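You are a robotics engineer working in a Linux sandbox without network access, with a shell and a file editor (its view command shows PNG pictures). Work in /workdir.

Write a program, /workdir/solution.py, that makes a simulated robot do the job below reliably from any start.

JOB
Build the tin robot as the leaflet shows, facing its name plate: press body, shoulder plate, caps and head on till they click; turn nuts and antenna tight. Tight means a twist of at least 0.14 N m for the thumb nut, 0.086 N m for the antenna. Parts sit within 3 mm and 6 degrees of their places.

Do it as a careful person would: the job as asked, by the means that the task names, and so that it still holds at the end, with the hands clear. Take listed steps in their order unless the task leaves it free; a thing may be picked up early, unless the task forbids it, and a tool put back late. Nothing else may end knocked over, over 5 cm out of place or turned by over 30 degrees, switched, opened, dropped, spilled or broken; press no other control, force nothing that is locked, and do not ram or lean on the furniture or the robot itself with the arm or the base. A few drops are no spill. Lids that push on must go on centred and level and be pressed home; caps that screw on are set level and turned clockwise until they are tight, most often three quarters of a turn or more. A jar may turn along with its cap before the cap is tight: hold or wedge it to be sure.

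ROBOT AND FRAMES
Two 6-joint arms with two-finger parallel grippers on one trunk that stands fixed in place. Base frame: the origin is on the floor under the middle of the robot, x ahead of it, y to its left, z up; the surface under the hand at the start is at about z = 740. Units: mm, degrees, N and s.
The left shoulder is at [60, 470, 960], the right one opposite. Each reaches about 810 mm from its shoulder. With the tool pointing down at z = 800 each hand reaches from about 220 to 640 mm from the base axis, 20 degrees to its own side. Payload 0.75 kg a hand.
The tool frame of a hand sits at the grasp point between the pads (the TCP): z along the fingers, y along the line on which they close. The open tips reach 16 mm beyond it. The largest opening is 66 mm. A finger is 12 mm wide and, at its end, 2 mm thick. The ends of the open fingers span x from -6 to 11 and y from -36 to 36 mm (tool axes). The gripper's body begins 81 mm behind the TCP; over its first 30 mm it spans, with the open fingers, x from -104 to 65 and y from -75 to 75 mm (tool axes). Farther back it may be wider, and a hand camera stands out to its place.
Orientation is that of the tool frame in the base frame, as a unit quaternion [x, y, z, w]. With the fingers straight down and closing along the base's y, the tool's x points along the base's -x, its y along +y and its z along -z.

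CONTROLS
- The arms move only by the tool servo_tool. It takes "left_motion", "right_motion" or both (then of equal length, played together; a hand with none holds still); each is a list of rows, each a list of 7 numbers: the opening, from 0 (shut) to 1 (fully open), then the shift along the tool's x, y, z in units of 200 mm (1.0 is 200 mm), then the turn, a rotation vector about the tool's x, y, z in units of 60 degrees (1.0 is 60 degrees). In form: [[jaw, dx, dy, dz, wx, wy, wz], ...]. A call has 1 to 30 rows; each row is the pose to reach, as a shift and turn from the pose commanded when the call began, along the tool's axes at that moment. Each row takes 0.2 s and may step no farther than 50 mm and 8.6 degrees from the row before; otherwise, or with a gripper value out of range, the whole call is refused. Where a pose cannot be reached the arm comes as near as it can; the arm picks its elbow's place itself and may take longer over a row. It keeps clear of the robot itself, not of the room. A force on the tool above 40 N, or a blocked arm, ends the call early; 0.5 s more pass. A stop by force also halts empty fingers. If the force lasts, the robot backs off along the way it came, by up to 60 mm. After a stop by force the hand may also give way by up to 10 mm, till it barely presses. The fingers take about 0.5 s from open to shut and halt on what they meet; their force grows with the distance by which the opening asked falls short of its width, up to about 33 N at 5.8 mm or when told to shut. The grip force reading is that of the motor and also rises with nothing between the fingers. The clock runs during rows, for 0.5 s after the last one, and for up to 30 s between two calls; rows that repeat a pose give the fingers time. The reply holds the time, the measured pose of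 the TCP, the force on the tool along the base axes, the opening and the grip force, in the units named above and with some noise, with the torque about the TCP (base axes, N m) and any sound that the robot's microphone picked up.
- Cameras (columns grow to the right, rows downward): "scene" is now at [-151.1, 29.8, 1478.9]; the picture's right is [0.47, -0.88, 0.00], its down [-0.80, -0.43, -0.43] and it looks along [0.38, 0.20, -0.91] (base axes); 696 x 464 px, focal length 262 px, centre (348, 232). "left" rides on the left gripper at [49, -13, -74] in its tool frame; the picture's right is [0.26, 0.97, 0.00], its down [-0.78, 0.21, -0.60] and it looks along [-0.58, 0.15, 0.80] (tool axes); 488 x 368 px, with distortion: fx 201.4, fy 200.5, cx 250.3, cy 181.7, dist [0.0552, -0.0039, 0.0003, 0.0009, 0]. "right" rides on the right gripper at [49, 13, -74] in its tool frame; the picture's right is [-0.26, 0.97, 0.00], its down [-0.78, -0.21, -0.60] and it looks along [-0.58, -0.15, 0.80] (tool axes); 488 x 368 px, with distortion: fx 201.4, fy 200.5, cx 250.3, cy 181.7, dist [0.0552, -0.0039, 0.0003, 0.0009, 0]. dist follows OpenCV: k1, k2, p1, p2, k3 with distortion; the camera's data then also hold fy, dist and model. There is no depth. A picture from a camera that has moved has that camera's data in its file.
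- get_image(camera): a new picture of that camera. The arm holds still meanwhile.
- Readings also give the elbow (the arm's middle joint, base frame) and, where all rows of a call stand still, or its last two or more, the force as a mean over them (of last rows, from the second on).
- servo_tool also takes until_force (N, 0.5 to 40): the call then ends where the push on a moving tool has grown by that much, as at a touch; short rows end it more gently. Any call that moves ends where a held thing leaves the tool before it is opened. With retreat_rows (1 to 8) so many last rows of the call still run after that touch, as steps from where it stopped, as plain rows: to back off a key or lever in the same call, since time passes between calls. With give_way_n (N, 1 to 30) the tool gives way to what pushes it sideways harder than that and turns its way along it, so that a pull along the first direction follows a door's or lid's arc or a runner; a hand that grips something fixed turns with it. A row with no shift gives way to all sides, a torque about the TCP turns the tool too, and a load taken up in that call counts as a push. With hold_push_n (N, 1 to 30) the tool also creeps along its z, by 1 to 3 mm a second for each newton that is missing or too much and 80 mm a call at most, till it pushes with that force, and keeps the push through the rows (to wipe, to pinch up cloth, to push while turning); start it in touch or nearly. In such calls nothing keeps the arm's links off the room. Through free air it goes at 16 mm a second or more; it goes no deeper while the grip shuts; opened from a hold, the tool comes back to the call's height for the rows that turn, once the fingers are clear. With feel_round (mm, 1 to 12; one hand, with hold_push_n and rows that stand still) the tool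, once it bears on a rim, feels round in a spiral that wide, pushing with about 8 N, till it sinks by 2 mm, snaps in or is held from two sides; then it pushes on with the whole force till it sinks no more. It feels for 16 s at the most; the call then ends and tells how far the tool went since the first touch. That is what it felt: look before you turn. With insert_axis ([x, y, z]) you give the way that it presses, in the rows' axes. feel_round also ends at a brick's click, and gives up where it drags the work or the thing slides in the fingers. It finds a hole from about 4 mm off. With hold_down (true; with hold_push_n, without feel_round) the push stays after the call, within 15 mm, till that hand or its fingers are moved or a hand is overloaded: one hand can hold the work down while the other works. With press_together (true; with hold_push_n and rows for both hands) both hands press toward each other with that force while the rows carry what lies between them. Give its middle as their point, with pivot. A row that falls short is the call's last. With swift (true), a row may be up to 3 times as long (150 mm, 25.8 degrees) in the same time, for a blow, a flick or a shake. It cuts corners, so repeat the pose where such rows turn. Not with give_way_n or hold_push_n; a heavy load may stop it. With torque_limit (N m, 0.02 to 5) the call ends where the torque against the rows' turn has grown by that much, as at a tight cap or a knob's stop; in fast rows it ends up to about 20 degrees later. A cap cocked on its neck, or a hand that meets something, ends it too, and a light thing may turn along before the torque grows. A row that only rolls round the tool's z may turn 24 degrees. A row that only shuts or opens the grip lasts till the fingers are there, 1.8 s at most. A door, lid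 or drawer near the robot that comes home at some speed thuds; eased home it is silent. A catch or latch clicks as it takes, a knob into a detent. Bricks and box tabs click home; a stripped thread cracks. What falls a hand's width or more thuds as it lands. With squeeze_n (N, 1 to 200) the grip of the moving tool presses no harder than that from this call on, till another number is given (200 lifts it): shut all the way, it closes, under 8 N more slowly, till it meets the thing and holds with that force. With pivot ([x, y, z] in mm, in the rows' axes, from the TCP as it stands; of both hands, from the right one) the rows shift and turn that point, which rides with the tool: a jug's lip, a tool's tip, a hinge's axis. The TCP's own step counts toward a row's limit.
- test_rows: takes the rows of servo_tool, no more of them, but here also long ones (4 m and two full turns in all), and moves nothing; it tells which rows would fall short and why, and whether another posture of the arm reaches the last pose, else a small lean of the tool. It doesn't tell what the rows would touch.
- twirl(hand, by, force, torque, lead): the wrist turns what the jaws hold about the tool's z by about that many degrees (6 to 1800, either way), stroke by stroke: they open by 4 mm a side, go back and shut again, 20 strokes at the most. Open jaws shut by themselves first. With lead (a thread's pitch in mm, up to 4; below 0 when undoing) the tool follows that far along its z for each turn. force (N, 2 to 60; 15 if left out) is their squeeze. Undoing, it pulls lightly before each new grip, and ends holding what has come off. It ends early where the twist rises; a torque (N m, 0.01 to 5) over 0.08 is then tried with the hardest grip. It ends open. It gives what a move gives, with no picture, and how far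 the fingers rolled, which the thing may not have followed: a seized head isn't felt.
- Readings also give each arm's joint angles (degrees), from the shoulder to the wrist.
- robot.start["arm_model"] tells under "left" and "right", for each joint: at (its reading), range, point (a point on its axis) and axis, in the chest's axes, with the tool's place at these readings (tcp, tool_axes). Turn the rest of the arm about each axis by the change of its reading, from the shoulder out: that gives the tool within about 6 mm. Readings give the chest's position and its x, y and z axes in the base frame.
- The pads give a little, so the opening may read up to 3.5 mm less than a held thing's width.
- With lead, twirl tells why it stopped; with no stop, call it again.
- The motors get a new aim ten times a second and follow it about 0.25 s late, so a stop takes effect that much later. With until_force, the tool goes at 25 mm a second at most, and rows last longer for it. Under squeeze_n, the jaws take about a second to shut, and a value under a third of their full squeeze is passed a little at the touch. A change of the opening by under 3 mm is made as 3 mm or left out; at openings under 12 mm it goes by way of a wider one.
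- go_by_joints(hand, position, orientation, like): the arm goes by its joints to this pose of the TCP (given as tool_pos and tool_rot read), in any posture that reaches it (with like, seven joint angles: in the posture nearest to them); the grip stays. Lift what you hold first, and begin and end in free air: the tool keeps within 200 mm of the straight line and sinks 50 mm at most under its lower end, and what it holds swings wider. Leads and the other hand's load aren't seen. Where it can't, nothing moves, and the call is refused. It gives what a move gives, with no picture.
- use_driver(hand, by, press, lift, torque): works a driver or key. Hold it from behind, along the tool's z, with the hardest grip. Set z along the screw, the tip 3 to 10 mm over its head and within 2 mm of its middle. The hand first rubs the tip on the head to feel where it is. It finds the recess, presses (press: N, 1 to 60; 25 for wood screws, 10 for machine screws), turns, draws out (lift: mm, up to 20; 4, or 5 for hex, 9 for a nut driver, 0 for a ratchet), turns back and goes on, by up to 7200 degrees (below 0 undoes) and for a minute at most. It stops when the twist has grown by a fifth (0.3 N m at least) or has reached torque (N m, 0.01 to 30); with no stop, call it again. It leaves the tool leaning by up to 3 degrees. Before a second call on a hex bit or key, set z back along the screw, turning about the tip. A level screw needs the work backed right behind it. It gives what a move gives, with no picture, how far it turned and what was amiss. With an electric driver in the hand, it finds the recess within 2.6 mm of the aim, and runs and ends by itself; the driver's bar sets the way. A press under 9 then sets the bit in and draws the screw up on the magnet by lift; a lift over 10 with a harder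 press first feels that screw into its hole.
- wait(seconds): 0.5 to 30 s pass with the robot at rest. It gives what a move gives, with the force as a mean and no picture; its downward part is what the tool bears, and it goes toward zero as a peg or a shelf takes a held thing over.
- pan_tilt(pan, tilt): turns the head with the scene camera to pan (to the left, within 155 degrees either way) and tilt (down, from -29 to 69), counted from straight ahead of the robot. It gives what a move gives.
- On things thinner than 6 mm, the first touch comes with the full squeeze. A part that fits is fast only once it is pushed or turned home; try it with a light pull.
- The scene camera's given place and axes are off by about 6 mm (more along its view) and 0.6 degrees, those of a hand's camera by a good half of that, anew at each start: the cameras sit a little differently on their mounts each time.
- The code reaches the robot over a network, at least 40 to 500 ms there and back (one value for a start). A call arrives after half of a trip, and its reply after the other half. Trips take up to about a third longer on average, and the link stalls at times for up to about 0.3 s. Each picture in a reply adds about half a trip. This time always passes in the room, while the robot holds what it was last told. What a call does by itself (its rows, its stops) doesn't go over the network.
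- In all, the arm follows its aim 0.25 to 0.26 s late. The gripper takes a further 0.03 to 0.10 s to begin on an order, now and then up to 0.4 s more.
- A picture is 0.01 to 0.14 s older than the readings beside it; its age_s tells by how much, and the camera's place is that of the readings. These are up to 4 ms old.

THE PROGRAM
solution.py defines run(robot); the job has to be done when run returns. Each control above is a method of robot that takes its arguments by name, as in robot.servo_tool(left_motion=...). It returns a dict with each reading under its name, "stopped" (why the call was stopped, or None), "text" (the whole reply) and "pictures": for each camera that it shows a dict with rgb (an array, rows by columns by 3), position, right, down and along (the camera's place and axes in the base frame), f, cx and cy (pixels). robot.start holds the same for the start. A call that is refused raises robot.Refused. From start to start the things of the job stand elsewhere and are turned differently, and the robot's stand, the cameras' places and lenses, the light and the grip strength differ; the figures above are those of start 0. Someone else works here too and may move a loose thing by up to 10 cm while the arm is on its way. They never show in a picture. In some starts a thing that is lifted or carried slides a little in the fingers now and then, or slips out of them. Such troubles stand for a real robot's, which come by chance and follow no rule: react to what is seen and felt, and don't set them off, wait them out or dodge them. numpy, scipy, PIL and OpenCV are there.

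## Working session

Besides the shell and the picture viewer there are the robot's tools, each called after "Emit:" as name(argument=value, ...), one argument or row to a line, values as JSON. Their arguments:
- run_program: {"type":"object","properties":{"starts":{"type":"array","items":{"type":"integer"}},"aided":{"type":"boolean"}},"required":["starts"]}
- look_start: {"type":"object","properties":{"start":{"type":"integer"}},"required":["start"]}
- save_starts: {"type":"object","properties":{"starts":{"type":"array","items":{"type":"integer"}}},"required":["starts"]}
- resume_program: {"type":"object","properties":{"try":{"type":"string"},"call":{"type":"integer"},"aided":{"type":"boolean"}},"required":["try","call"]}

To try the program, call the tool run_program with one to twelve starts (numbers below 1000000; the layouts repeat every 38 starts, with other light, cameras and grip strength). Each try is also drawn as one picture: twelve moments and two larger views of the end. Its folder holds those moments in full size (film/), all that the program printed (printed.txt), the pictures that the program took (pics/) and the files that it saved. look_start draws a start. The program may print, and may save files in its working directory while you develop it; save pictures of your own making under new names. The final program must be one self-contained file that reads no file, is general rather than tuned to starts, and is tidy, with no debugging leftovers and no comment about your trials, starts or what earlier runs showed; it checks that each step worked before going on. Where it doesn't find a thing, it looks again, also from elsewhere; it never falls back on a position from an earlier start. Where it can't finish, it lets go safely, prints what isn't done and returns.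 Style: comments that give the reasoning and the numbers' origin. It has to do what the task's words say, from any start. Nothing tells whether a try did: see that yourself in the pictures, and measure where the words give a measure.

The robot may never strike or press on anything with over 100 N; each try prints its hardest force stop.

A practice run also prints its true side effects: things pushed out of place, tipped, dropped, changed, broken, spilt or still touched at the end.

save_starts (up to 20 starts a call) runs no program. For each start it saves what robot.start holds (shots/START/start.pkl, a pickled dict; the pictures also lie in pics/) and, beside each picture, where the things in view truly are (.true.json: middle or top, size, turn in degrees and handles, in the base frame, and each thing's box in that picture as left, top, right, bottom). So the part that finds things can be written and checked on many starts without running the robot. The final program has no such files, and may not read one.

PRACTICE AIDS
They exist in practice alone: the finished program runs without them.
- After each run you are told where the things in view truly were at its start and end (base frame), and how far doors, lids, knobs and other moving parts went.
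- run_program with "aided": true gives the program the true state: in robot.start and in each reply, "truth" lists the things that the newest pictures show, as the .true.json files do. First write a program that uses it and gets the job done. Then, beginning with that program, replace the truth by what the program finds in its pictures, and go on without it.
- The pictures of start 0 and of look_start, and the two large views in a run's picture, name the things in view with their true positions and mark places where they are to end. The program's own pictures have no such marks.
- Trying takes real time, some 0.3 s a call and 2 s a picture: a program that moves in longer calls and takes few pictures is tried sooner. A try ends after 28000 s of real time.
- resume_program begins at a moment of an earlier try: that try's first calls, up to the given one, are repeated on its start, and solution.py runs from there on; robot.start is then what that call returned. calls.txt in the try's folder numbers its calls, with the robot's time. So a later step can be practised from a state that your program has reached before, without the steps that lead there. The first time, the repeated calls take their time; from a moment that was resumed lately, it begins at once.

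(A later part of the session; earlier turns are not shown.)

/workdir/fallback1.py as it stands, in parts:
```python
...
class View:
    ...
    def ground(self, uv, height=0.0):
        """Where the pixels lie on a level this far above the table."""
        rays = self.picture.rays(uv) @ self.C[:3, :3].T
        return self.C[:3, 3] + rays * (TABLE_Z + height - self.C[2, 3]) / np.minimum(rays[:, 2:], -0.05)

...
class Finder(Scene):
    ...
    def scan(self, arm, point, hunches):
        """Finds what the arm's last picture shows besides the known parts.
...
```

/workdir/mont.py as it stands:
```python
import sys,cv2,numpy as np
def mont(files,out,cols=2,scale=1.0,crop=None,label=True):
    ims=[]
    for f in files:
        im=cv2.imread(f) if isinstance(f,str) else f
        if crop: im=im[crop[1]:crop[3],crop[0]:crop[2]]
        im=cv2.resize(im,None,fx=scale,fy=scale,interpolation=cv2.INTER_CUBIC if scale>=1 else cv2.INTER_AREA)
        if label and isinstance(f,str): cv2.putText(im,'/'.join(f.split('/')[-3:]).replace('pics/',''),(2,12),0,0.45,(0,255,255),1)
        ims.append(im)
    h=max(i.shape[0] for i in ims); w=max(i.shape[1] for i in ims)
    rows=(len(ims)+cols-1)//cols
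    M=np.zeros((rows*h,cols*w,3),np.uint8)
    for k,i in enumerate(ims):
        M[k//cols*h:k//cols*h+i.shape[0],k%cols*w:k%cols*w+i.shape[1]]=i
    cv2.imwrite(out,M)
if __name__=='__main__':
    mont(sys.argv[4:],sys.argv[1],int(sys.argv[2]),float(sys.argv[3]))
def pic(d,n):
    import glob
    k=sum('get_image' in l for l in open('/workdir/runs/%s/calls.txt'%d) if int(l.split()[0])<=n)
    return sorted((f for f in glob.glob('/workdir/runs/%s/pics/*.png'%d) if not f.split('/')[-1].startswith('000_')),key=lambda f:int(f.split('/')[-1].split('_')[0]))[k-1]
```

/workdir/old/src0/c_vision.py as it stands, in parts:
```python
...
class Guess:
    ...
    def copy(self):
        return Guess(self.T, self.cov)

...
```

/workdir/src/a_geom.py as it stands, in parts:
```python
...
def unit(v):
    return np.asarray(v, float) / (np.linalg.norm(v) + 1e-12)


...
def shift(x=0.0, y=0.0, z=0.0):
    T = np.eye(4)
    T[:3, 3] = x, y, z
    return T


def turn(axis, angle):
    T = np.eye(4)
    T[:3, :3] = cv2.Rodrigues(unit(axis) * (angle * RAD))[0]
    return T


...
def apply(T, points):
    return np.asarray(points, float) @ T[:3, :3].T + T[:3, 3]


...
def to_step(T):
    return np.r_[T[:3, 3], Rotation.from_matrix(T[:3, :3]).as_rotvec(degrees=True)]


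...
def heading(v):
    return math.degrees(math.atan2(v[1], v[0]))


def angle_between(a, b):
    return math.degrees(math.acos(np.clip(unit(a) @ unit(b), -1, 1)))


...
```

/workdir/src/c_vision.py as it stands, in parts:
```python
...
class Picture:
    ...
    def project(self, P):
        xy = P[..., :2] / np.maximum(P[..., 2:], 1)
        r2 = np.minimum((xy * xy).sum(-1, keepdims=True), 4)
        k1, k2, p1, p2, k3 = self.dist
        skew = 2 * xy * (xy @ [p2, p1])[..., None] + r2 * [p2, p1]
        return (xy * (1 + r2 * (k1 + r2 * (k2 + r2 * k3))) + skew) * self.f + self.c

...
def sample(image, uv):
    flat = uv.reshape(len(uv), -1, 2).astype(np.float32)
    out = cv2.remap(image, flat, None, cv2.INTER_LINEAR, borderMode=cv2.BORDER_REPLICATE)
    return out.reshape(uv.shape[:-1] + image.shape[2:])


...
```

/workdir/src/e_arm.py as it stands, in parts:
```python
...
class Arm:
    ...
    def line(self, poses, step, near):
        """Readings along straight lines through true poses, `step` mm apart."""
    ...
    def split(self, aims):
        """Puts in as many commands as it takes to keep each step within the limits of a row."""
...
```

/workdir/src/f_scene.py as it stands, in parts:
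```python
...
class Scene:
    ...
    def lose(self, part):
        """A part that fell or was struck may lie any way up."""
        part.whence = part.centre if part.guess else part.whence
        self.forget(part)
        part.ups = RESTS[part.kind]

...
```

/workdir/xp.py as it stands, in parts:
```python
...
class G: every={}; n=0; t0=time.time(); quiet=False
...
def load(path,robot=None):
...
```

View /workdir/v/crown.png

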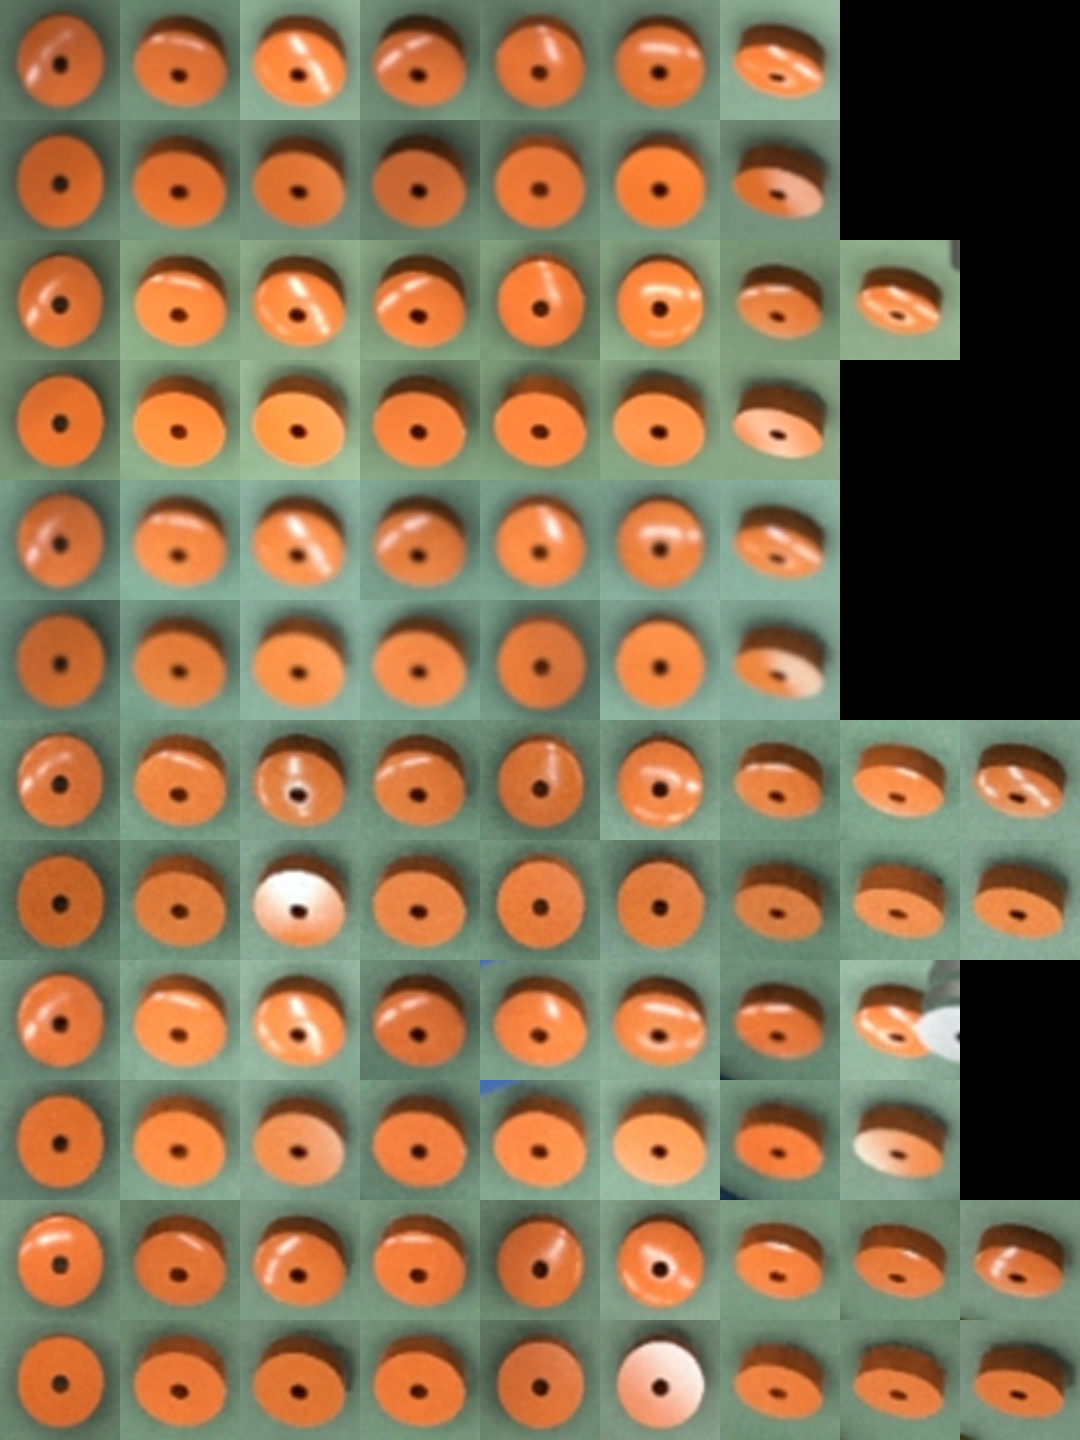

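View /workdir/v/head.png

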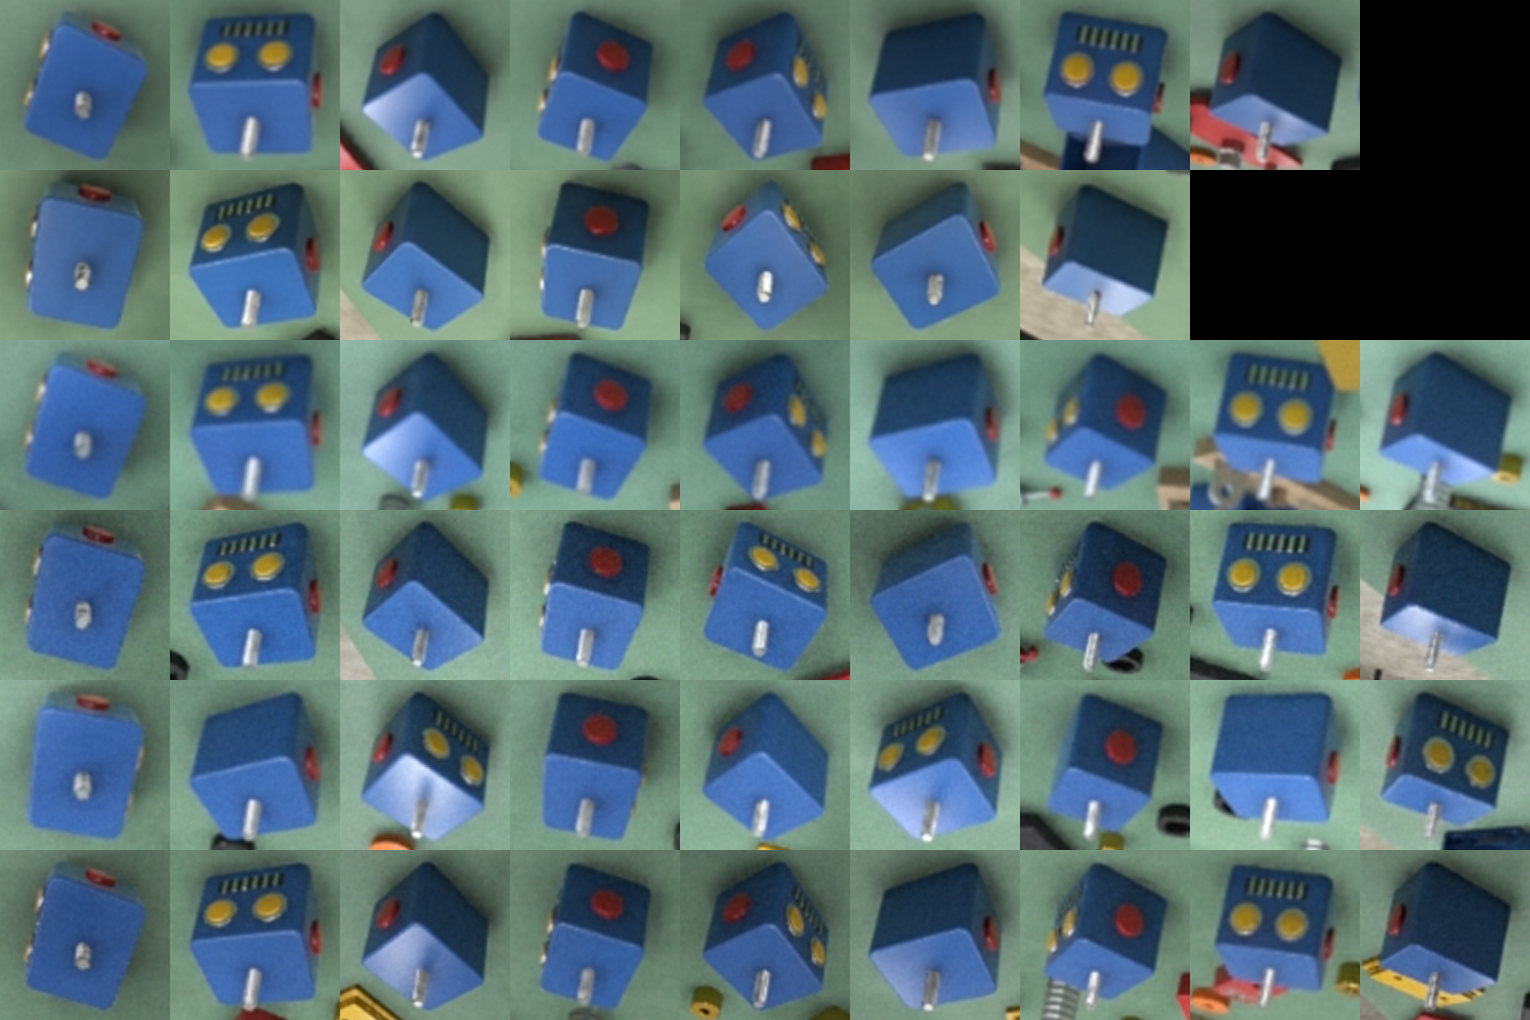

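View /workdir/v/body.png

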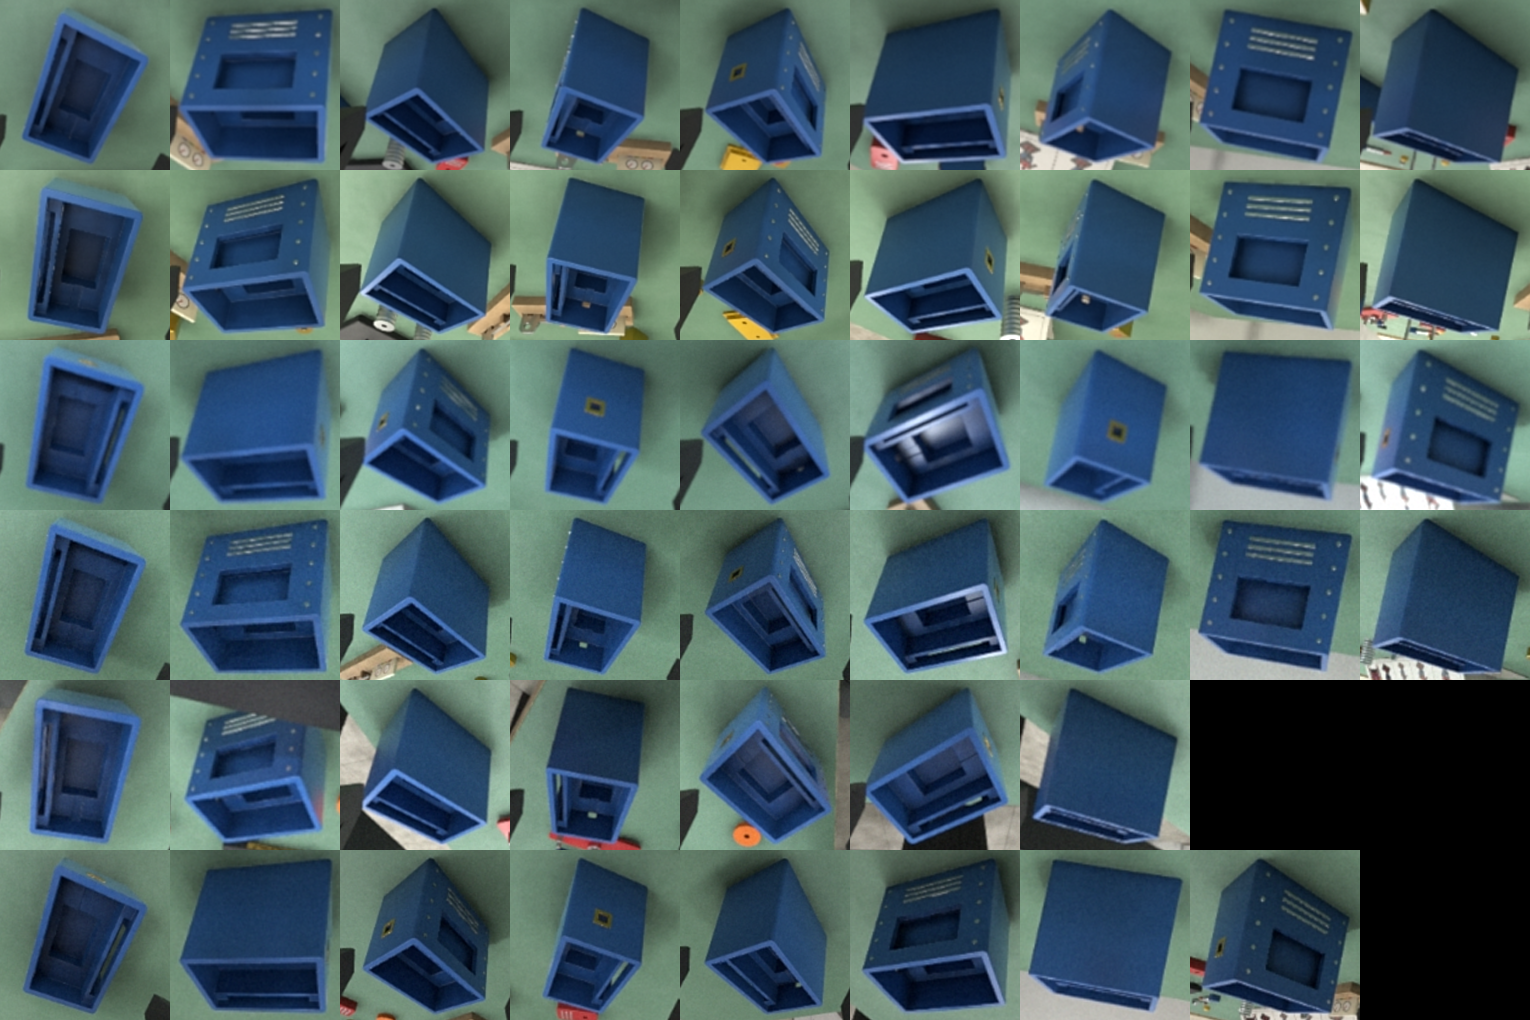

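```bash
cd /workdir && cat src/f_scene.py
```

```text
# ---------------------------------------------------------------------------
# What the program knows of the table, and how the arms move over it.
# ---------------------------------------------------------------------------

def downward(point, yaw=0.0, pitch=0.0):
    """A tool pointing down with its camera behind it as it faces `yaw`; `pitch` swings the fingers ahead."""
    return shift(*point) @ turn(Z, yaw) @ turn(Y, 180 - pitch)


def raised(T, height):
    return shift(0, 0, height) @ T


class Part:
    """A thing on the table, in a hand or in its place; its chain leads from the base frame to it."""

    def __init__(self, kind):
        self.kind, self.shape = kind, SHAPES[kind]
        self.guess, self.links = None, []       # It has no guess while it is missing.
        self.host = None                        # The part or arm that it rides on.
        self.built = kind == 'stand'
        self.ups = RESTS[kind][:1]              # Which of its directions may be upward.
        self.doubted = False                    # Whether its place rests on one picture alone.
        self.whence = np.zeros(3)               # Where it was before it was lost.
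        self.misses = 0                         # How often in a row a hand has gone for it in vain.

    @property
    def chain(self):
        host = self.host
        return ([] if host is None else [host.tool] if isinstance(host, Arm) else host.chain) + self.links

    @property
    def root(self):
        return self.host.root if isinstance(self.host, Part) else self

    @property
    def T(self):
        return follow(self.chain)[0]

    @property
    def centre(self):
        return apply(self.T, self.shape.centre)


class Scene:
    def __init__(self, robot):
        self.robot, self.belief = robot, Belief()
        self.left, self.right = self.arms = [Arm(robot, side, self.belief) for side in ('left', 'right')]
        self.left.other, self.right.other = self.right, self.left
        self.fixtures = [(np.eye(4), DECK)]     # The poses and shapes of what is only in the way.
        self.table = None                       # The outline of the table's top, as far as it was seen.
        self.kit = [Part(kind) for kind in SHAPES for _ in range(2 if kind in TWINS else 1)]
        for part in self.kit:
            if part.kind in RACKED:
                self.put(part, self.first('rack'), shift(*RACKED[part.kind]), [1, 0.5, 0.5, 2, 1, 1])
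        for arm in self.arms:
            self.place_camera(arm)

    @property
    def parts(self):
        """The parts whose places are known."""
        return [part for part in self.kit if part.root.guess]

    def first(self, kind):
        return next(part for part in self.kit if part.kind == kind)

    def put(self, part, host, T, spread, about=None):
        """Gives the part a new guess: T in the frame of its host, which is a part, an arm or None for the table.

        The spread counts along the host's axes, and its turns are about the part's middle or the point `about`."""
        self.forget(part)
        middle = shift(*(apply(T, part.shape.centre) if about is None else about))
        part.guess = self.belief.add(Guess(middle), spread)
        part.host, part.links = host, [part.guess, inv(middle) @ T]
        if host in self.arms:
            host.held = part

    def lay(self, part, T, slack=3.0, spin=4.0):
        self.put(part, None, T, [slack, slack, 0.15, 0.1, 0.1, spin])
        part.ups = [T[2, :3]]

    def forget(self, part):
        self.belief.drop(part.guess)
        if part.host in self.arms:
            part.host.held = None
        part.guess, part.links, part.host = None, [], None

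    def lose(self, part):
        """A part that fell or was struck may lie any way up."""
        part.whence = part.centre if part.guess else part.whence
        self.forget(part)
        part.ups = RESTS[part.kind]

    # Looking.

    def fingers(self, viewer, arm, weight=0.0):
        chain = [Back(viewer.mount)] + ([] if arm is viewer else [Back(viewer.tool), arm.tool])
        return [Sighting(viewer.picture, FINGERS[s], chain + [shift(0, s * arm.opening / 2, 0)], weight) for s in BOTH]

    def place_camera(self, arm):
        """The fingers show where the hand's camera truly sits. Their long edges are easily taken for
        one another, so the fit is begun from all over the mount's scatter, and the best one is kept."""
        start, fingers, fits = self.belief.save(), self.fingers(arm, arm, 1.0), []
        for offset in product((-4, 0, 4), (-4, 0, 4), (-9, -3, 3, 9)):
            for reaches in ((14, 8, 4), (8, 4, 2)):
                self.belief.restore(start)
                arm.mount.move([*offset, 0, 0, 0])
                self.belief.fit(fingers, reaches)
                offset = arm.mount.away_from(arm.told_mount)[:3]
            fits.append((sum(finger.support for finger in fingers), self.belief.save()))
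        self.belief.restore(max(fits, key=lambda fit: fit[0])[1])
        note('camera', arm.side, arm.mount.away_from(arm.told_mount), np.sort([fit[0] / 2 for fit in fits])[::-4])

    def sightings(self, viewer, wanted):
        """The wanted parts as the viewer's last picture should show them, followed by all that may hide them."""
        eye = [Back(viewer.mount), Back(viewer.tool)]
        found = [Sighting(viewer.picture, part.shape, eye + part.chain) for part in wanted]
        found += [Sighting(viewer.picture, part.shape, eye + part.chain, 0.0) for part in self.parts if part not in wanted]
        found += [Sighting(viewer.picture, PALM, eye + [viewer.other.tool], 0.0), Sighting(viewer.picture, DECK, eye, 0.0)]
        return found + self.fingers(viewer, viewer) + self.fingers(viewer, viewer.other)

    def snap(self, viewer, parts, reach):
        """Shifts the guesses so that the parts cover the right colours, up to `reach` pixels away.

        The clearest thing goes first. The search is widened to three times the doubt: till the two arms have
        seen a thing in common, what the one has found may be 50 pixels off in the other's picture."""
        cov, picture, roots = self.belief.cov, viewer.picture, list(dict.fromkeys(part.root for part in parts))
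        while roots:
            options = []
            for root in roots:
                sightings = self.sightings(viewer, [part for part in parts if part.root is root])
                chain = sightings[0].chain + [shift(*sightings[0].shape.centre)]
                T = follow(chain)[0]
                doubt = picture.f[0] * math.sqrt(np.linalg.eigvalsh(self.belief.doubt(chain)[:3, :3])[-1]) / np.linalg.norm(T[:3, 3])
                if doubt > 3 or self.belief.cov is cov:
                    options.append((*best_shift(sightings, int(np.clip(3 * doubt, reach, 60))), root, chain, T))
            if not any(option[1] > 0.08 for option in options):
                break
            offset, merit, root, chain, T = max(options, key=lambda option: option[1])
            note('    snap', root.kind, offset, merit)
            ray = picture.rays(picture.project(T[:3, 3]) + offset)[0]
            self.belief.pin(chain, pose(ray * np.linalg.norm(T[:3, 3]), T), [1.5, 1.5, 1.5, 99, 99, 99])
            roots.remove(root)
        self.belief.cov = cov

    def fit(self, viewers, parts, reaches=(6, 3, 2), search=0):
        """Fits the parts to the viewers' last pictures. Returns the share of each part's edges that was found.

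        A part that isn't found must not bend the calibration, so the fit is then made again without it.
        Of what is built, some 75 % of the edges are found if it is in its place, and 10 % if it has moved."""
        def attempt(chosen):
            if search:
                self.snap(viewers[0], chosen, search)
            sightings = [self.sightings(viewer, chosen) for viewer in viewers]
            self.belief.fit([s for view in sightings for s in view], reaches)
            return sightings

        saved = self.belief.save()
        views = attempt(parts)
        if search and self.belief.jump(saved) > 6:
            # So wide a jump rather means that things on the table are not where they were thought to be.
            note('  jump', self.belief.jump(saved), [part.kind for part in parts])
            self.belief.restore(saved)
            for root in {part.root for part in parts if part.root.host is None}:
                self.belief.loosen(root.guess, [10, 10, 0, 0, 0, 5])
            saved = self.belief.save()
            views = attempt(parts)
        seen = {part: sum(view[k].seen for view in views) for k, part in enumerate(parts)}
        found = {part: sum(view[k].seen * view[k].support for view in views) / max(seen[part], 8)
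                 for k, part in enumerate(parts)}
        for part in parts:
            # The side of a leg that lies mirrors the table, which hides a quarter of its edges.
            found[part] /= 0.75 if part.kind == 'leg' and abs(part.T[2, 2]) < 0.5 else 1
        note_fit(self, viewers, views, parts, found, seen, self.belief.jump(saved))
        self.seen, self.hidden = seen, [part for part in parts if seen[part] < 8]
        built = [(seen[part], found[part]) for part in parts if part.built]
        self.robot_seen = sum(count * share for count, share in built) >= 0.33 * sum(count for count, _ in built)
        # In a wide search, the few edges of a part that is all but hidden could as well be another's.
        good = [part for part in parts if found[part] > FOUND or seen[part] < (0.1 if search else 8)]
        if len(good) < len(parts):
            self.belief.restore(saved)
            if good:
                attempt(good)
        return found

    def look(self, viewers, parts, **how):
        for viewer in viewers:
            viewer.shoot()
        return self.fit(viewers, parts, **how)

    def aimed(self, arm, point, axes, distance, spot=(0, -0.2)):
        """The tool's pose with these axes that has the point in view just beyond the fingertips."""
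        return pose(point - axes[:3, :3] @ apply(arm.mount.value, unit([*spot, 1]) * distance), axes)

    # Keeping clear.

    def obstacles(self, skip=()):
        return [(part.T, part.shape) for part in self.parts
                if part not in skip and not isinstance(part.host, Arm)] + self.fixtures

    def load(self, arm):
        """The balls of what the arm holds, in the tool's axes."""
        return moved(inv(arm.T) @ arm.held.T, arm.held.shape.balls) if arm.held else np.zeros((0, 4))

    def gaps(self, arm, balls, obstacles, others=None):
        """How far each ball is from the table, the obstacles, the arm's own foot and the other arm (up to 30 mm)."""
        P, r = balls[:, :3], balls[:, 3]
        gaps = np.minimum(P[:, 2] - TABLE_Z - r, 30)
        for T, shape in obstacles:
            gaps = np.minimum(gaps, shape.gaps(apply(inv(T), P), r))
        foot = np.linalg.norm(P[:, :2] - arm.linkage.shoulder[:2], axis=1) - r - 110
        gaps = np.minimum(gaps, np.where(r < Arm.GIRTH, np.maximum(foot, P[:, 2] - r - arm.linkage.shoulder[2] - 50), 30))
        if others is None:
            others = np.r_[arm.other.balls(), moved(arm.other.T, self.load(arm.other))]
        if len(others):
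            # The robot refuses moves that bring its arms within some 20 mm of each other.
            gaps = np.minimum(gaps, (cdist(P, others[:, :3]) - others[:, 3]).min(1) - r - 20)
        return gaps

    def free(self, arm, corners, obstacles, margin, ends=(0, -1)):
        """Whether a path of readings keeps the margin clear of everything, or as much as its given ends allow."""
        path = [corners[0]]
        for a, b in zip(corners, corners[1:]):
            path += list(np.linspace(a, b, 2 + int((np.abs(b - a) * [10, 10, 7, 4, 4, 2]).sum() / 14))[1:])
        load, opening = self.load(arm), max(arm.opening, arm.jaw)
        balls = np.array([np.r_[arm.balls(q, opening), moved(arm.tool.at(q)[0], load)] for q in path])
        gaps = self.gaps(arm, balls.reshape(-1, 4), obstacles).reshape(len(path), -1)
        wanted = np.full(gaps.shape, margin)
        for end in ends:
            away = np.linalg.norm(balls[..., :3] - balls[end, :, :3], axis=2)
            wanted = np.minimum(wanted, gaps[end].min() - 1.5 + 0.12 * away)
        return (gaps >= wanted).all()

    def exits(self, arm, q, height, obstacles, margin):
        """Yields free ways from q up to a height: straight up, toward the shoulder or out to a side."""
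        T = arm.tool.at(q)[0]
        inward = heading(arm.linkage.shoulder - T[:3, 3])
        asides = [shift(*(turn(Z, inward + angle)[:3, 0] * length)) for angle, length in (
            (0, 0), (0, 50), (90, 60), (-90, 60), (180, 60), (0, 120), (60, 130), (-60, 130), (0, 220))]
        if arm.held and height > T[2, 3]:
            # What falls may bounce by half its height, so a load only goes up away from the table's edge, if it can.
            options = [shift(*(turn(Z, angle)[:3, 0] * length)) for length in (0, 50, 100, 150) for angle in range(0, 360, 30)]
            asides[:0] = islice((aside for aside in options[11:] if self.beyond_table((aside @ T)[:2, 3]) < (TABLE_Z - height) * 0.6), 8)
        for aside in asides:
            low, top = (arm.posture(aside @ raised(T, max(z - T[2, 3], 0)), q, 1.0) for z in (0, height))
            for way in ([q, top], [q, low, top]):
                if all(p is not None for p in way) and self.free(arm, way, obstacles, margin, [0]):
                    yield way
                    break

    def route(self, arm, goal):
        """The lowest free path: a part that slips has the least way to fall."""
        obstacles = self.obstacles()
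        for margin in (15.0, 7.0):
            if self.free(arm, [arm.q, goal], obstacles, margin):
                return [goal]
            for height in (815, 860, 910, 970, 1040, 1120):
                ups, downs = (list(islice(self.exits(arm, q, height, obstacles, margin), 3)) for q in (arm.q, goal))
                for up, down in product(ups, downs):
                    if self.free(arm, [up[-1], down[-1]], obstacles, margin):
                        return up[1:] + down[::-1]
        return None

    def travel(self, arm, goal, jaw=None):
        """Takes the arm through free air to these readings; the other arm makes way if need be."""
        if goal is None:
            raise Trouble('a place is out of reach of the %s arm' % arm.side)
        # Each call counts from the one before, so the command drifts: by a millimetre in ten calls.
        if not arm.sure or arm.calls > 10 and not arm.held:
            arm.regain_aim()
        balls = np.r_[arm.balls(goal), moved(arm.tool.at(goal)[0], self.load(arm))]
        crowded = (self.gaps(arm, balls, ()) < np.minimum(self.gaps(arm, balls, (), ()), 5)).any()
        corners = None if crowded and not self.parked(arm.other) else self.route(arm, goal)
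        if corners is None and not self.parked(arm.other) and not arm.other.held:
            self.park(arm.other)
            corners = self.route(arm, goal)
        if corners is None:
            raise Trouble('no free way was found for the %s arm' % arm.side)
        aims, last = [], arm.q
        for q in corners:
            if np.abs(q - last).max() > 0.2 or q is goal:
                # The arm follows 0.25 s late; a repeated row keeps it from cutting the corner.
                aims += arm.lead([q], last) * (1 if q is goal else 2)
                last = q
        arm.play(aims, jaw)

    def rest_posture(self, arm):
        """High up and on the arm's own side, with the wrist rolled as it is."""
        inward = -np.sign(arm.linkage.shoulder[1])
        return np.array([arm.linkage.sign * inward * 10, -12, 100, 0, 85, arm.q[5]])

    def parked(self, arm):
        return np.abs(arm.q - self.rest_posture(arm)).max() < 4

    def park(self, arm):
        if not self.parked(arm):
            goal = self.rest_posture(arm)
            if self.route(arm, goal) is None:
                raise Trouble('the %s arm has no free way out' % arm.side)
            self.travel(arm, goal)

    def watch(self, viewer, point, subjects, worker_postures=()):
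        """Brings the viewer's camera to where it sees the most of the subjects from the side, clear of the other arm."""
        worker, obstacles = viewer.other, self.obstacles()
        others = np.concatenate([worker.balls(q) for q in [worker.q, *worker_postures]]
                                + [moved(worker.T, self.load(worker))])
        facing = heading(point - viewer.linkage.shoulder)
        sightings = [s for s in self.sightings(viewer, subjects) if s.chain[1:2] and isinstance(s.chain[1], Back)]
        places = [follow(s.chain[2:])[0] for s in sightings]
        own, options = self.fingers(viewer, viewer), []
        for yaw in facing + np.arange(-75, 76, 15):
            for pitch in (45, 30, 15, 60):
                for distance in (190, 215, 240, 280):
                    T = self.aimed(viewer, point, downward(point, yaw, pitch), distance)
                    q = viewer.posture(T)
                    if q is None or self.gaps(viewer, viewer.balls(q), obstacles, others).min() < 12:
                        continue
                    for s, place in zip(sightings, places):
                        s.chain = [inv(T @ viewer.mount.value) @ place]
                    lay_out(sightings + own, 5)
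                    merit = np.sqrt([s.weights.sum() for s in sightings[:len(subjects)]]).prod() ** (1 / len(subjects))
                    options.append((merit * (1 - np.abs(q - viewer.q).sum() / 3000), q))
                    break
        for _, q in sorted(options, key=lambda option: -option[0])[:4]:
            if self.route(viewer, q) is not None:
                self.travel(viewer, q, Arm.FULL)
                return True
        return False
```

```bash
cd /workdir && cp -r src src_bak12 && cat > e7.py <<'EOF'
# identification harness on the data views
from xp import *
import re,sys,multiprocessing as mp
G.quiet=True
def items(kinds):
    for s in (6004,6013,6021,6030,6035,6046):
        for l in open('/workdir/runs/072_start%d/out.txt'%s):
            m=re.match(r'(\d+) CHECKPOINT data (\w+) (\w+)',l)
            if m and m[2] in kinds: yield s,int(m[1]),m[2],m[3]
def one(it):
    s,n,kind,tag=it
    sc=load('072_start%d/ck_%d.pkl'%(s,n)); a=sc.viewer; p=sc.subject; P=p.T; pt=sc.point
    sc.lose(p); h=[]; log=[]
    dev.note_drafts=lambda view,blob,best: log.append(' | '.join('%s %s %d l%d'%(d.part.kind,'xyz'[np.abs(d.rest[2,:3]).argmax()]+'+-'[int(d.rest[2,:3].sum()<0)],heading((d.P@inv(d.rest))[:3,0]),d.lead) for d in sorted(best,key=lambda d:-d.lead)[:3])) if np.linalg.norm(view.ground(blob.mean(0),12)[0]-pt)<70 else 0
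    r=sc.scan(a,pt,h)
    def err(T):
        return angle_between(T[:3,2],P[:3,2]) if kind=='crown' else np.linalg.norm(to_step(inv(T)@P)[3:])
    if p.guess: res='FOUND ' +('ok' if err(p.T)<20 else 'WRONG')
    elif h: b=max(h,key=lambda x:x[0]); res='hunch %s %d'%('ok' if b[1] is p and err(b[2])<20 else 'wrong',b[0])
    else: res='none'
    return it,res,log
if __name__=='__main__':
    with mp.Pool(2) as pool:
        R=pool.map(one,list(items(sys.argv[1].split(','))))
    from collections import Counter
    for it,res,log in R:
        if len(sys.argv)>2 or 'WRONG' in res: print(it,res,log[:1])
    for k,v in sorted(Counter((it[2],it[3],' '.join(res.split()[:2])) for it,res,log in R).items()): print(k,v)
EOF
cat dev.py | head -20; time OMP_NUM_THREADS=1 python e7.py head,body
```

```text
import glob as _g, pickle, sys, os, time, json
for _f in sorted(_g.glob('/workdir/src/*.py')): exec(compile(open(_f).read(),_f,'exec'))
from mont import mont
np.set_printoptions(linewidth=200,suppress=True,precision=2)
def overlay(sightings,scale=3,crop=True,pad=12,size=None,flip=True):
    pic=sightings[0].picture
    im=cv2.resize(np.clip(pic.rgb[:,:,::-1],0,255).astype(np.uint8),None,fx=scale,fy=scale,interpolation=cv2.INTER_CUBIC)
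    act=lay_out(sightings,2.0); pts=[]
    for s in act:
        s.find_edges(3); s.pull(.9)
        for uv,sh in zip(s.uv,s.shares):
            p=(uv+.5)*scale-.5; pts.append(p)
            cv2.circle(im,(int(p[0]*16),int(p[1]*16)),12,(0,255,0) if sh>.4 else (255,0,255),-1,cv2.LINE_AA,4)
    if crop and pts:
        pts=np.array(pts); lo=pts.min(0); hi=pts.max(0); c=(lo+hi)/2; h=int(max(hi-lo)/2+pad*scale)
        im=cv2.getRectSubPix(im,(2*h,2*h),(round(c[0])-.5,round(c[1])-.5))
    if size: im=cv2.resize(im,(size,int(size*im.shape[0]/im.shape[1])),interpolation=cv2.INTER_AREA if im.shape[1]>size else cv2.INTER_CUBIC)
    return cv2.rotate(im,cv2.ROTATE_180) if flip else im
NAME={'robot stand':'stand','robot foot':'foot','robot leg':'leg','hip plate':'hip','spring motor':'motor','chest panel':'panel','winding key':'key','robot arm':'arm','neck ring':'ring','crown disc':'crown','thumb nut':'nut','robot body':'body','shoulder plate':'shoulder','robot head':'head','shoulder cap':'cap','antenna':'antenna'}
def truth_pose(t):
(6004, 206, 'head', 'up') FOUND WRONG ['head z+ 140 l49 | head z+ -39 l-49 | head y+ -38 l-105']
(6004, 266, 'body', 'up') FOUND WRONG ['body z+ 160 l15 | body z+ -19 l-15 | body x- 161 l-67']
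(6004, 272, 'body', 'up') FOUND WRONG ['body z- -19 l13 | body z+ -19 l-13 | body x+ 157 l-65']
(6004, 326, 'body', 'flipped') FOUND WRONG ['body z+ 160 l78 | body z- 160 l-78 | body z- -19 l-95']
(6013, 209, 'head', 'up') FOUND WRONG ['head z+ 119 l40 | head z+ -60 l-40 | head y+ -58 l-103']
(6013, 268, 'body', 'up') FOUND WRONG ['body z- -19 l14 | body z+ 160 l-14 | body x- 159 l-519']
(6013, 275, 'body', 'up') FOUND WRONG ['body z+ 160 l64 | body z- -19 l-64 | body x- 160 l-205']
(6013, 331, 'body', 'flipped') FOUND WRONG ['body z+ -19 l12 | body z- 160 l-12 | body x- -18 l-311']
(6013, 338, 'body', 'flipped') FOUND WRONG ['body z- 160 l32 | body z+ -19 l-32 | body z- -19 l-243']
(6021, 190, 'head', 'lying') FOUND WRONG ['head z+ -164 l54 | head y+ -164 l-54 | head z+ 15 l-98']
(6021, 223, 'head', 'up') FOUND WRONG ['head z+ 140 l15 | head z+ -39 l-15 | head y+ -40 l-133']
(6021, 229, 'head', 'up') FOUND WRONG ['head z+ 140 l45 | head z+ -39 l-45 | head y+ -39 l-103']
(6021, 235, 'head', 'up') FOUND WRONG ['head z+ 139 l45 | head z+ -40 l-45 | head y+ -43 l-70']
(6021, 237, 'head', 'up') FOUND WRONG ['head z+ 138 l43 | head z+ -41 l-43 | head z+ 63 l-71']
(6021, 362, 'body', 'flipped') FOUND WRONG ['body z+ 0 l29 | body z- -179 l-29 | body x- 1 l-366']
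(6030, 210, 'head', 'up') FOUND WRONG ['head z+ 120 l45 | head z+ -59 l-45 | head y+ 123 l-75']
(6035, 284, 'head', 'up') FOUND WRONG ['head z+ -40 l31 | head z+ 139 l-31 | head y+ 141 l-119']
(6035, 291, 'head', 'up') FOUND WRONG ['head z+ -40 l21 | head z+ 139 l-21 | head y+ 139 l-137']
(6035, 308, 'body', 'lying') FOUND WRONG ['body y+ 17 l57 | body y+ -162 l-57 | body y+ -72 l-212']
(6035, 360, 'body', 'up') FOUND WRONG ['body z+ 120 l19 | body z- -60 l-19 | body z+ -59 l-222']
(6035, 422, 'body', 'flipped') FOUND WRONG []
(6046, 218, 'head', 'up') FOUND WRONG ['head z+ 140 l30 | head z+ -39 l-30 | head y+ -40 l-132']
(6046, 224, 'head', 'up') FOUND WRONG ['head z+ 140 l34 | head z+ -39 l-34 | head y+ -42 l-78']
(6046, 272, 'body', 'up') FOUND WRONG ['body z+ 0 l39 | body z- -179 l-39 | body z+ -179 l-313']
(6046, 285, 'body', 'up') FOUND WRONG ['body z+ 0 l34 | body z- 179 l-34 | body x+ 1 l-581']
(6046, 342, 'body', 'flipped') FOUND WRONG ['body z+ 0 l43 | body z- -179 l-43 | body z- 0 l-222']
(6046, 355, 'body', 'flipped') FOUND WRONG ['body z+ 0 l34 | body z- -179 l-34 | body z- 0 l-593']
('body', 'flipped', 'FOUND WRONG') 7
('body', 'flipped', 'FOUND ok') 23
('body', 'flipped', 'hunch ok') 9
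('body', 'flipped', 'hunch wrong') 9
('body', 'flipped', 'none') 3
('body', 'lying', 'FOUND WRONG') 1
('body', 'lying', 'FOUND ok') 18
('body', 'lying', 'hunch ok') 9
('body', 'lying', 'hunch wrong') 1
('body', 'up', 'FOUND WRONG') 7
('body', 'up', 'FOUND ok') 19
('body', 'up', 'hunch ok') 6
('body', 'up', 'hunch wrong') 11
('body', 'up', 'none') 8
('head', 'lying', 'FOUND WRONG') 1
('head', 'lying', 'FOUND ok') 31
('head', 'up', 'FOUND WRONG') 11
('head', 'up', 'FOUND ok') 22
('head', 'up', 'hunch ok') 10
('head', 'up', 'hunch wrong') 6
('head', 'up', 'none') 2
real	4m3.032s
user	7m50.206s
sys	0m4.071s
```

```bash
cd /workdir && cat > e8.py <<'EOF'
from xp import *
import pickle
D=pickle.load(open('data72.pkl','rb'))
def rectify(d,at,w,h,k=6,what='rgb'):
    xs,ys=np.meshgrid((np.arange(w*k)+.5)/k-w/2,h/2-(np.arange(h*k)+.5)/k)
    T=inv(d['C'])@d['P']@at; P=apply(T,np.dstack([xs,ys,0*xs])); uv=d['pic'].project(P)
    cos=-unit(T[:3,3])@T[:3,2]
    return cv2.remap(getattr(d['pic'],what).astype(np.float32),uv.astype(np.float32),None,cv2.INTER_CUBIC),cos
if __name__=='__main__':
    ims=[]
    for kind,at,w,h in (('head',shift(0,-20.8,18.5)@FRONT,56,46),('head',shift(0,20.8,18.5)@turn(Z,180)@FRONT,56,46),('body',shift(0,-28,36)@FRONT,90,80),('body',shift(40,0,36)@turn(Z,90)@FRONT,66,80)):
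        L=[rectify(d,at,w,h) for d in D if d['kind']==kind]; T=[rectify(d,at,w,h,what='tint') for d in D if d['kind']==kind]
        m=np.median([a for a,c in L if c>.7],0); t=np.median([a for a,c in T if c>.7],0); print(kind,sum(c>.7 for a,c in L))
        pickle.dump(t,open('tint_%d.pkl'%len(ims),'wb'))
        im=(m*1.4).clip(0,255).astype(np.uint8)[...,::-1].copy()
        for x in range(-40,41,10):
            cv2.line(im,(int((x+w/2)*6),0),(int((x+w/2)*6),8),(255,255,255)); cv2.line(im,(0,int((x+h/2)*6)),(8,int((x+h/2)*6)),(255,255,255))
        ims.append(np.pad(im,((0,480-im.shape[0]),(0,4),(0,0))))
    cv2.imwrite('v/faces.png',np.hstack(ims))
    t=pickle.load(open('tint_0.pkl','rb')); f=lambda t,w,h,x0,x1,z0,z1,zc:t[int((h/2-z1+zc)*6):int((h/2-z0+zc)*6),int((x0+w/2)*6):int((x1+w/2)*6)].reshape(-1,3).mean(0)
    print('eye',f(t,56,46,8,14,21,27,18.5),'mouth',f(t,56,46,-12,12,6,11,18.5),'plain',f(t,56,46,-20,20,32,35,18.5))
    t=pickle.load(open('tint_2.pkl','rb')); print('grille',f(t,90,80,-18,18,7,20,36),'window',f(t,90,80,-20,20,35,58,36),'plain',f(t,90,80,-25,25,23,30,36))
    t=pickle.load(open('tint_3.pkl','rb')); print('key',f(t,66,80,-2,10,41.5,53.5,36),'plain',f(t,66,80,-20,20,10,30,36))
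EOF
python e8.py
```

```text
head 5
head 15
body 10
body 5
eye [ 0.4  -0.92 -0.35] mouth [-0.01  0.07 -0.65] plain [-0.21  0.54 -0.6 ]
grille [-0.04  0.29 -0.45] window [-0.27  0.56 -1.1 ] plain [-0.29  0.53 -0.7 ]
key [ 0.17 -0.13 -0.7 ] plain [-0.29  0.57 -0.64]
```

View /workdir/v/faces.png

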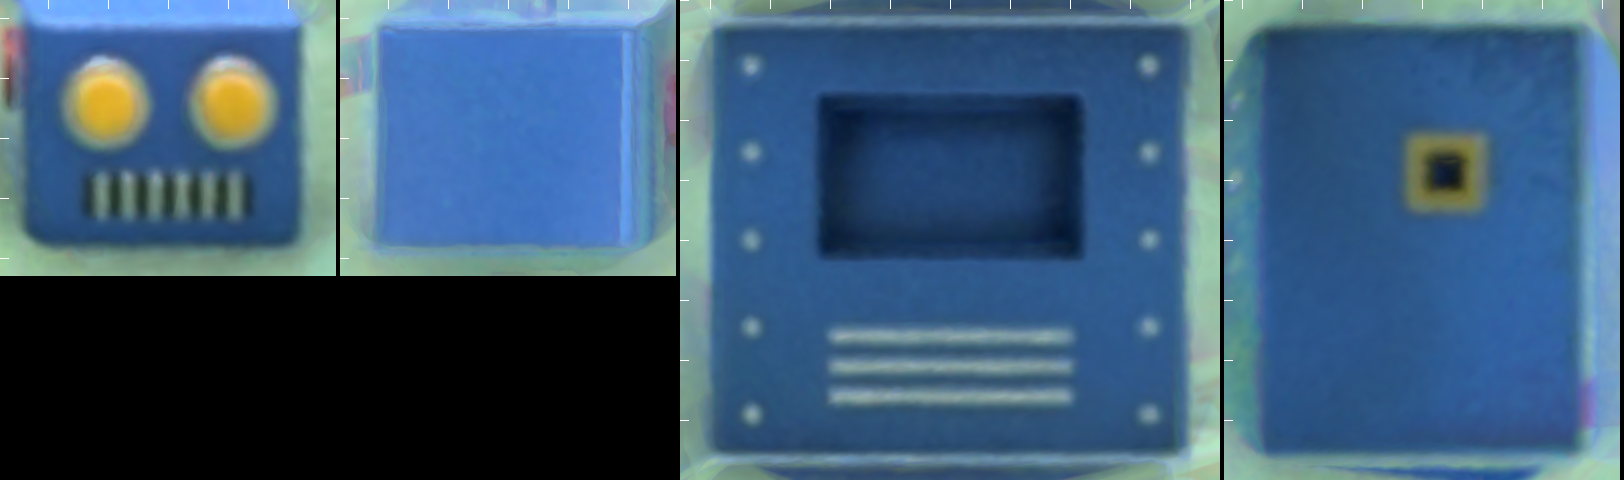

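```bash
cd /workdir && cat > e9.py <<'EOF'
from xp import *
import pickle
D=pickle.load(open('data72.pkl','rb'))
def glint(pic,T,r0=5.5,r1=13):
    xy=np.array([p for p in product(np.arange(-13,14.),repeat=2) if r0<math.hypot(*p)<r1])
    z=10 if apply(inv(T),[0,0,0])[2]>5 else 0
    uv=pic.project(apply(T,np.c_[xy,np.full(len(xy),z)]))
    out=[]
    for w in (sample(pic.tint,uv)[:,0,0], ):
        x,y=xy.T; A=np.c_[x*0+1,x,y,x*x,x*y,y*y]; r=w-A@np.linalg.lstsq(A,w,rcond=None)[0]
        out+= [r.std(), -np.percentile(r,3), w.mean()]
    return out
rows=[]
for d in D:
    if d['kind']=='crown':
        T=inv(d['C'])@d['P']; rows.append((d['tag'],d['s'],d['n'],abs(unit(T[:3,3])@T[:3,2]),*glint(d['pic'],T)))
for r in sorted(rows,key=lambda r:(r[0],r[4])): print('%s %d %d cos %.2f  rms %.3f p %.3f mean %.2f'%r)
EOF
python e9.py | awk '{print}' | column -c 200
```

```text
bash: column: command not found
Traceback (most recent call last):
  File "/workdir/e9.py", line 16, in <module>
    T=inv(d['C'])@d['P']; rows.append((d['tag'],d['s'],d['n'],abs(unit(T[:3,3])@T[:3,2]),*glint(d['pic'],T)))
                                                                                          ~~~~~^^^^^^^^^^^^
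  File "/workdir/e9.py", line 9, in glint
    for w in (sample(pic.tint,uv)[:,0,0], ):
              ~~~~~~~~~~~~~~~~~~~^^^^^^^
IndexError: too many indices for array: array is 2-dimensional, but 3 were indexed
```

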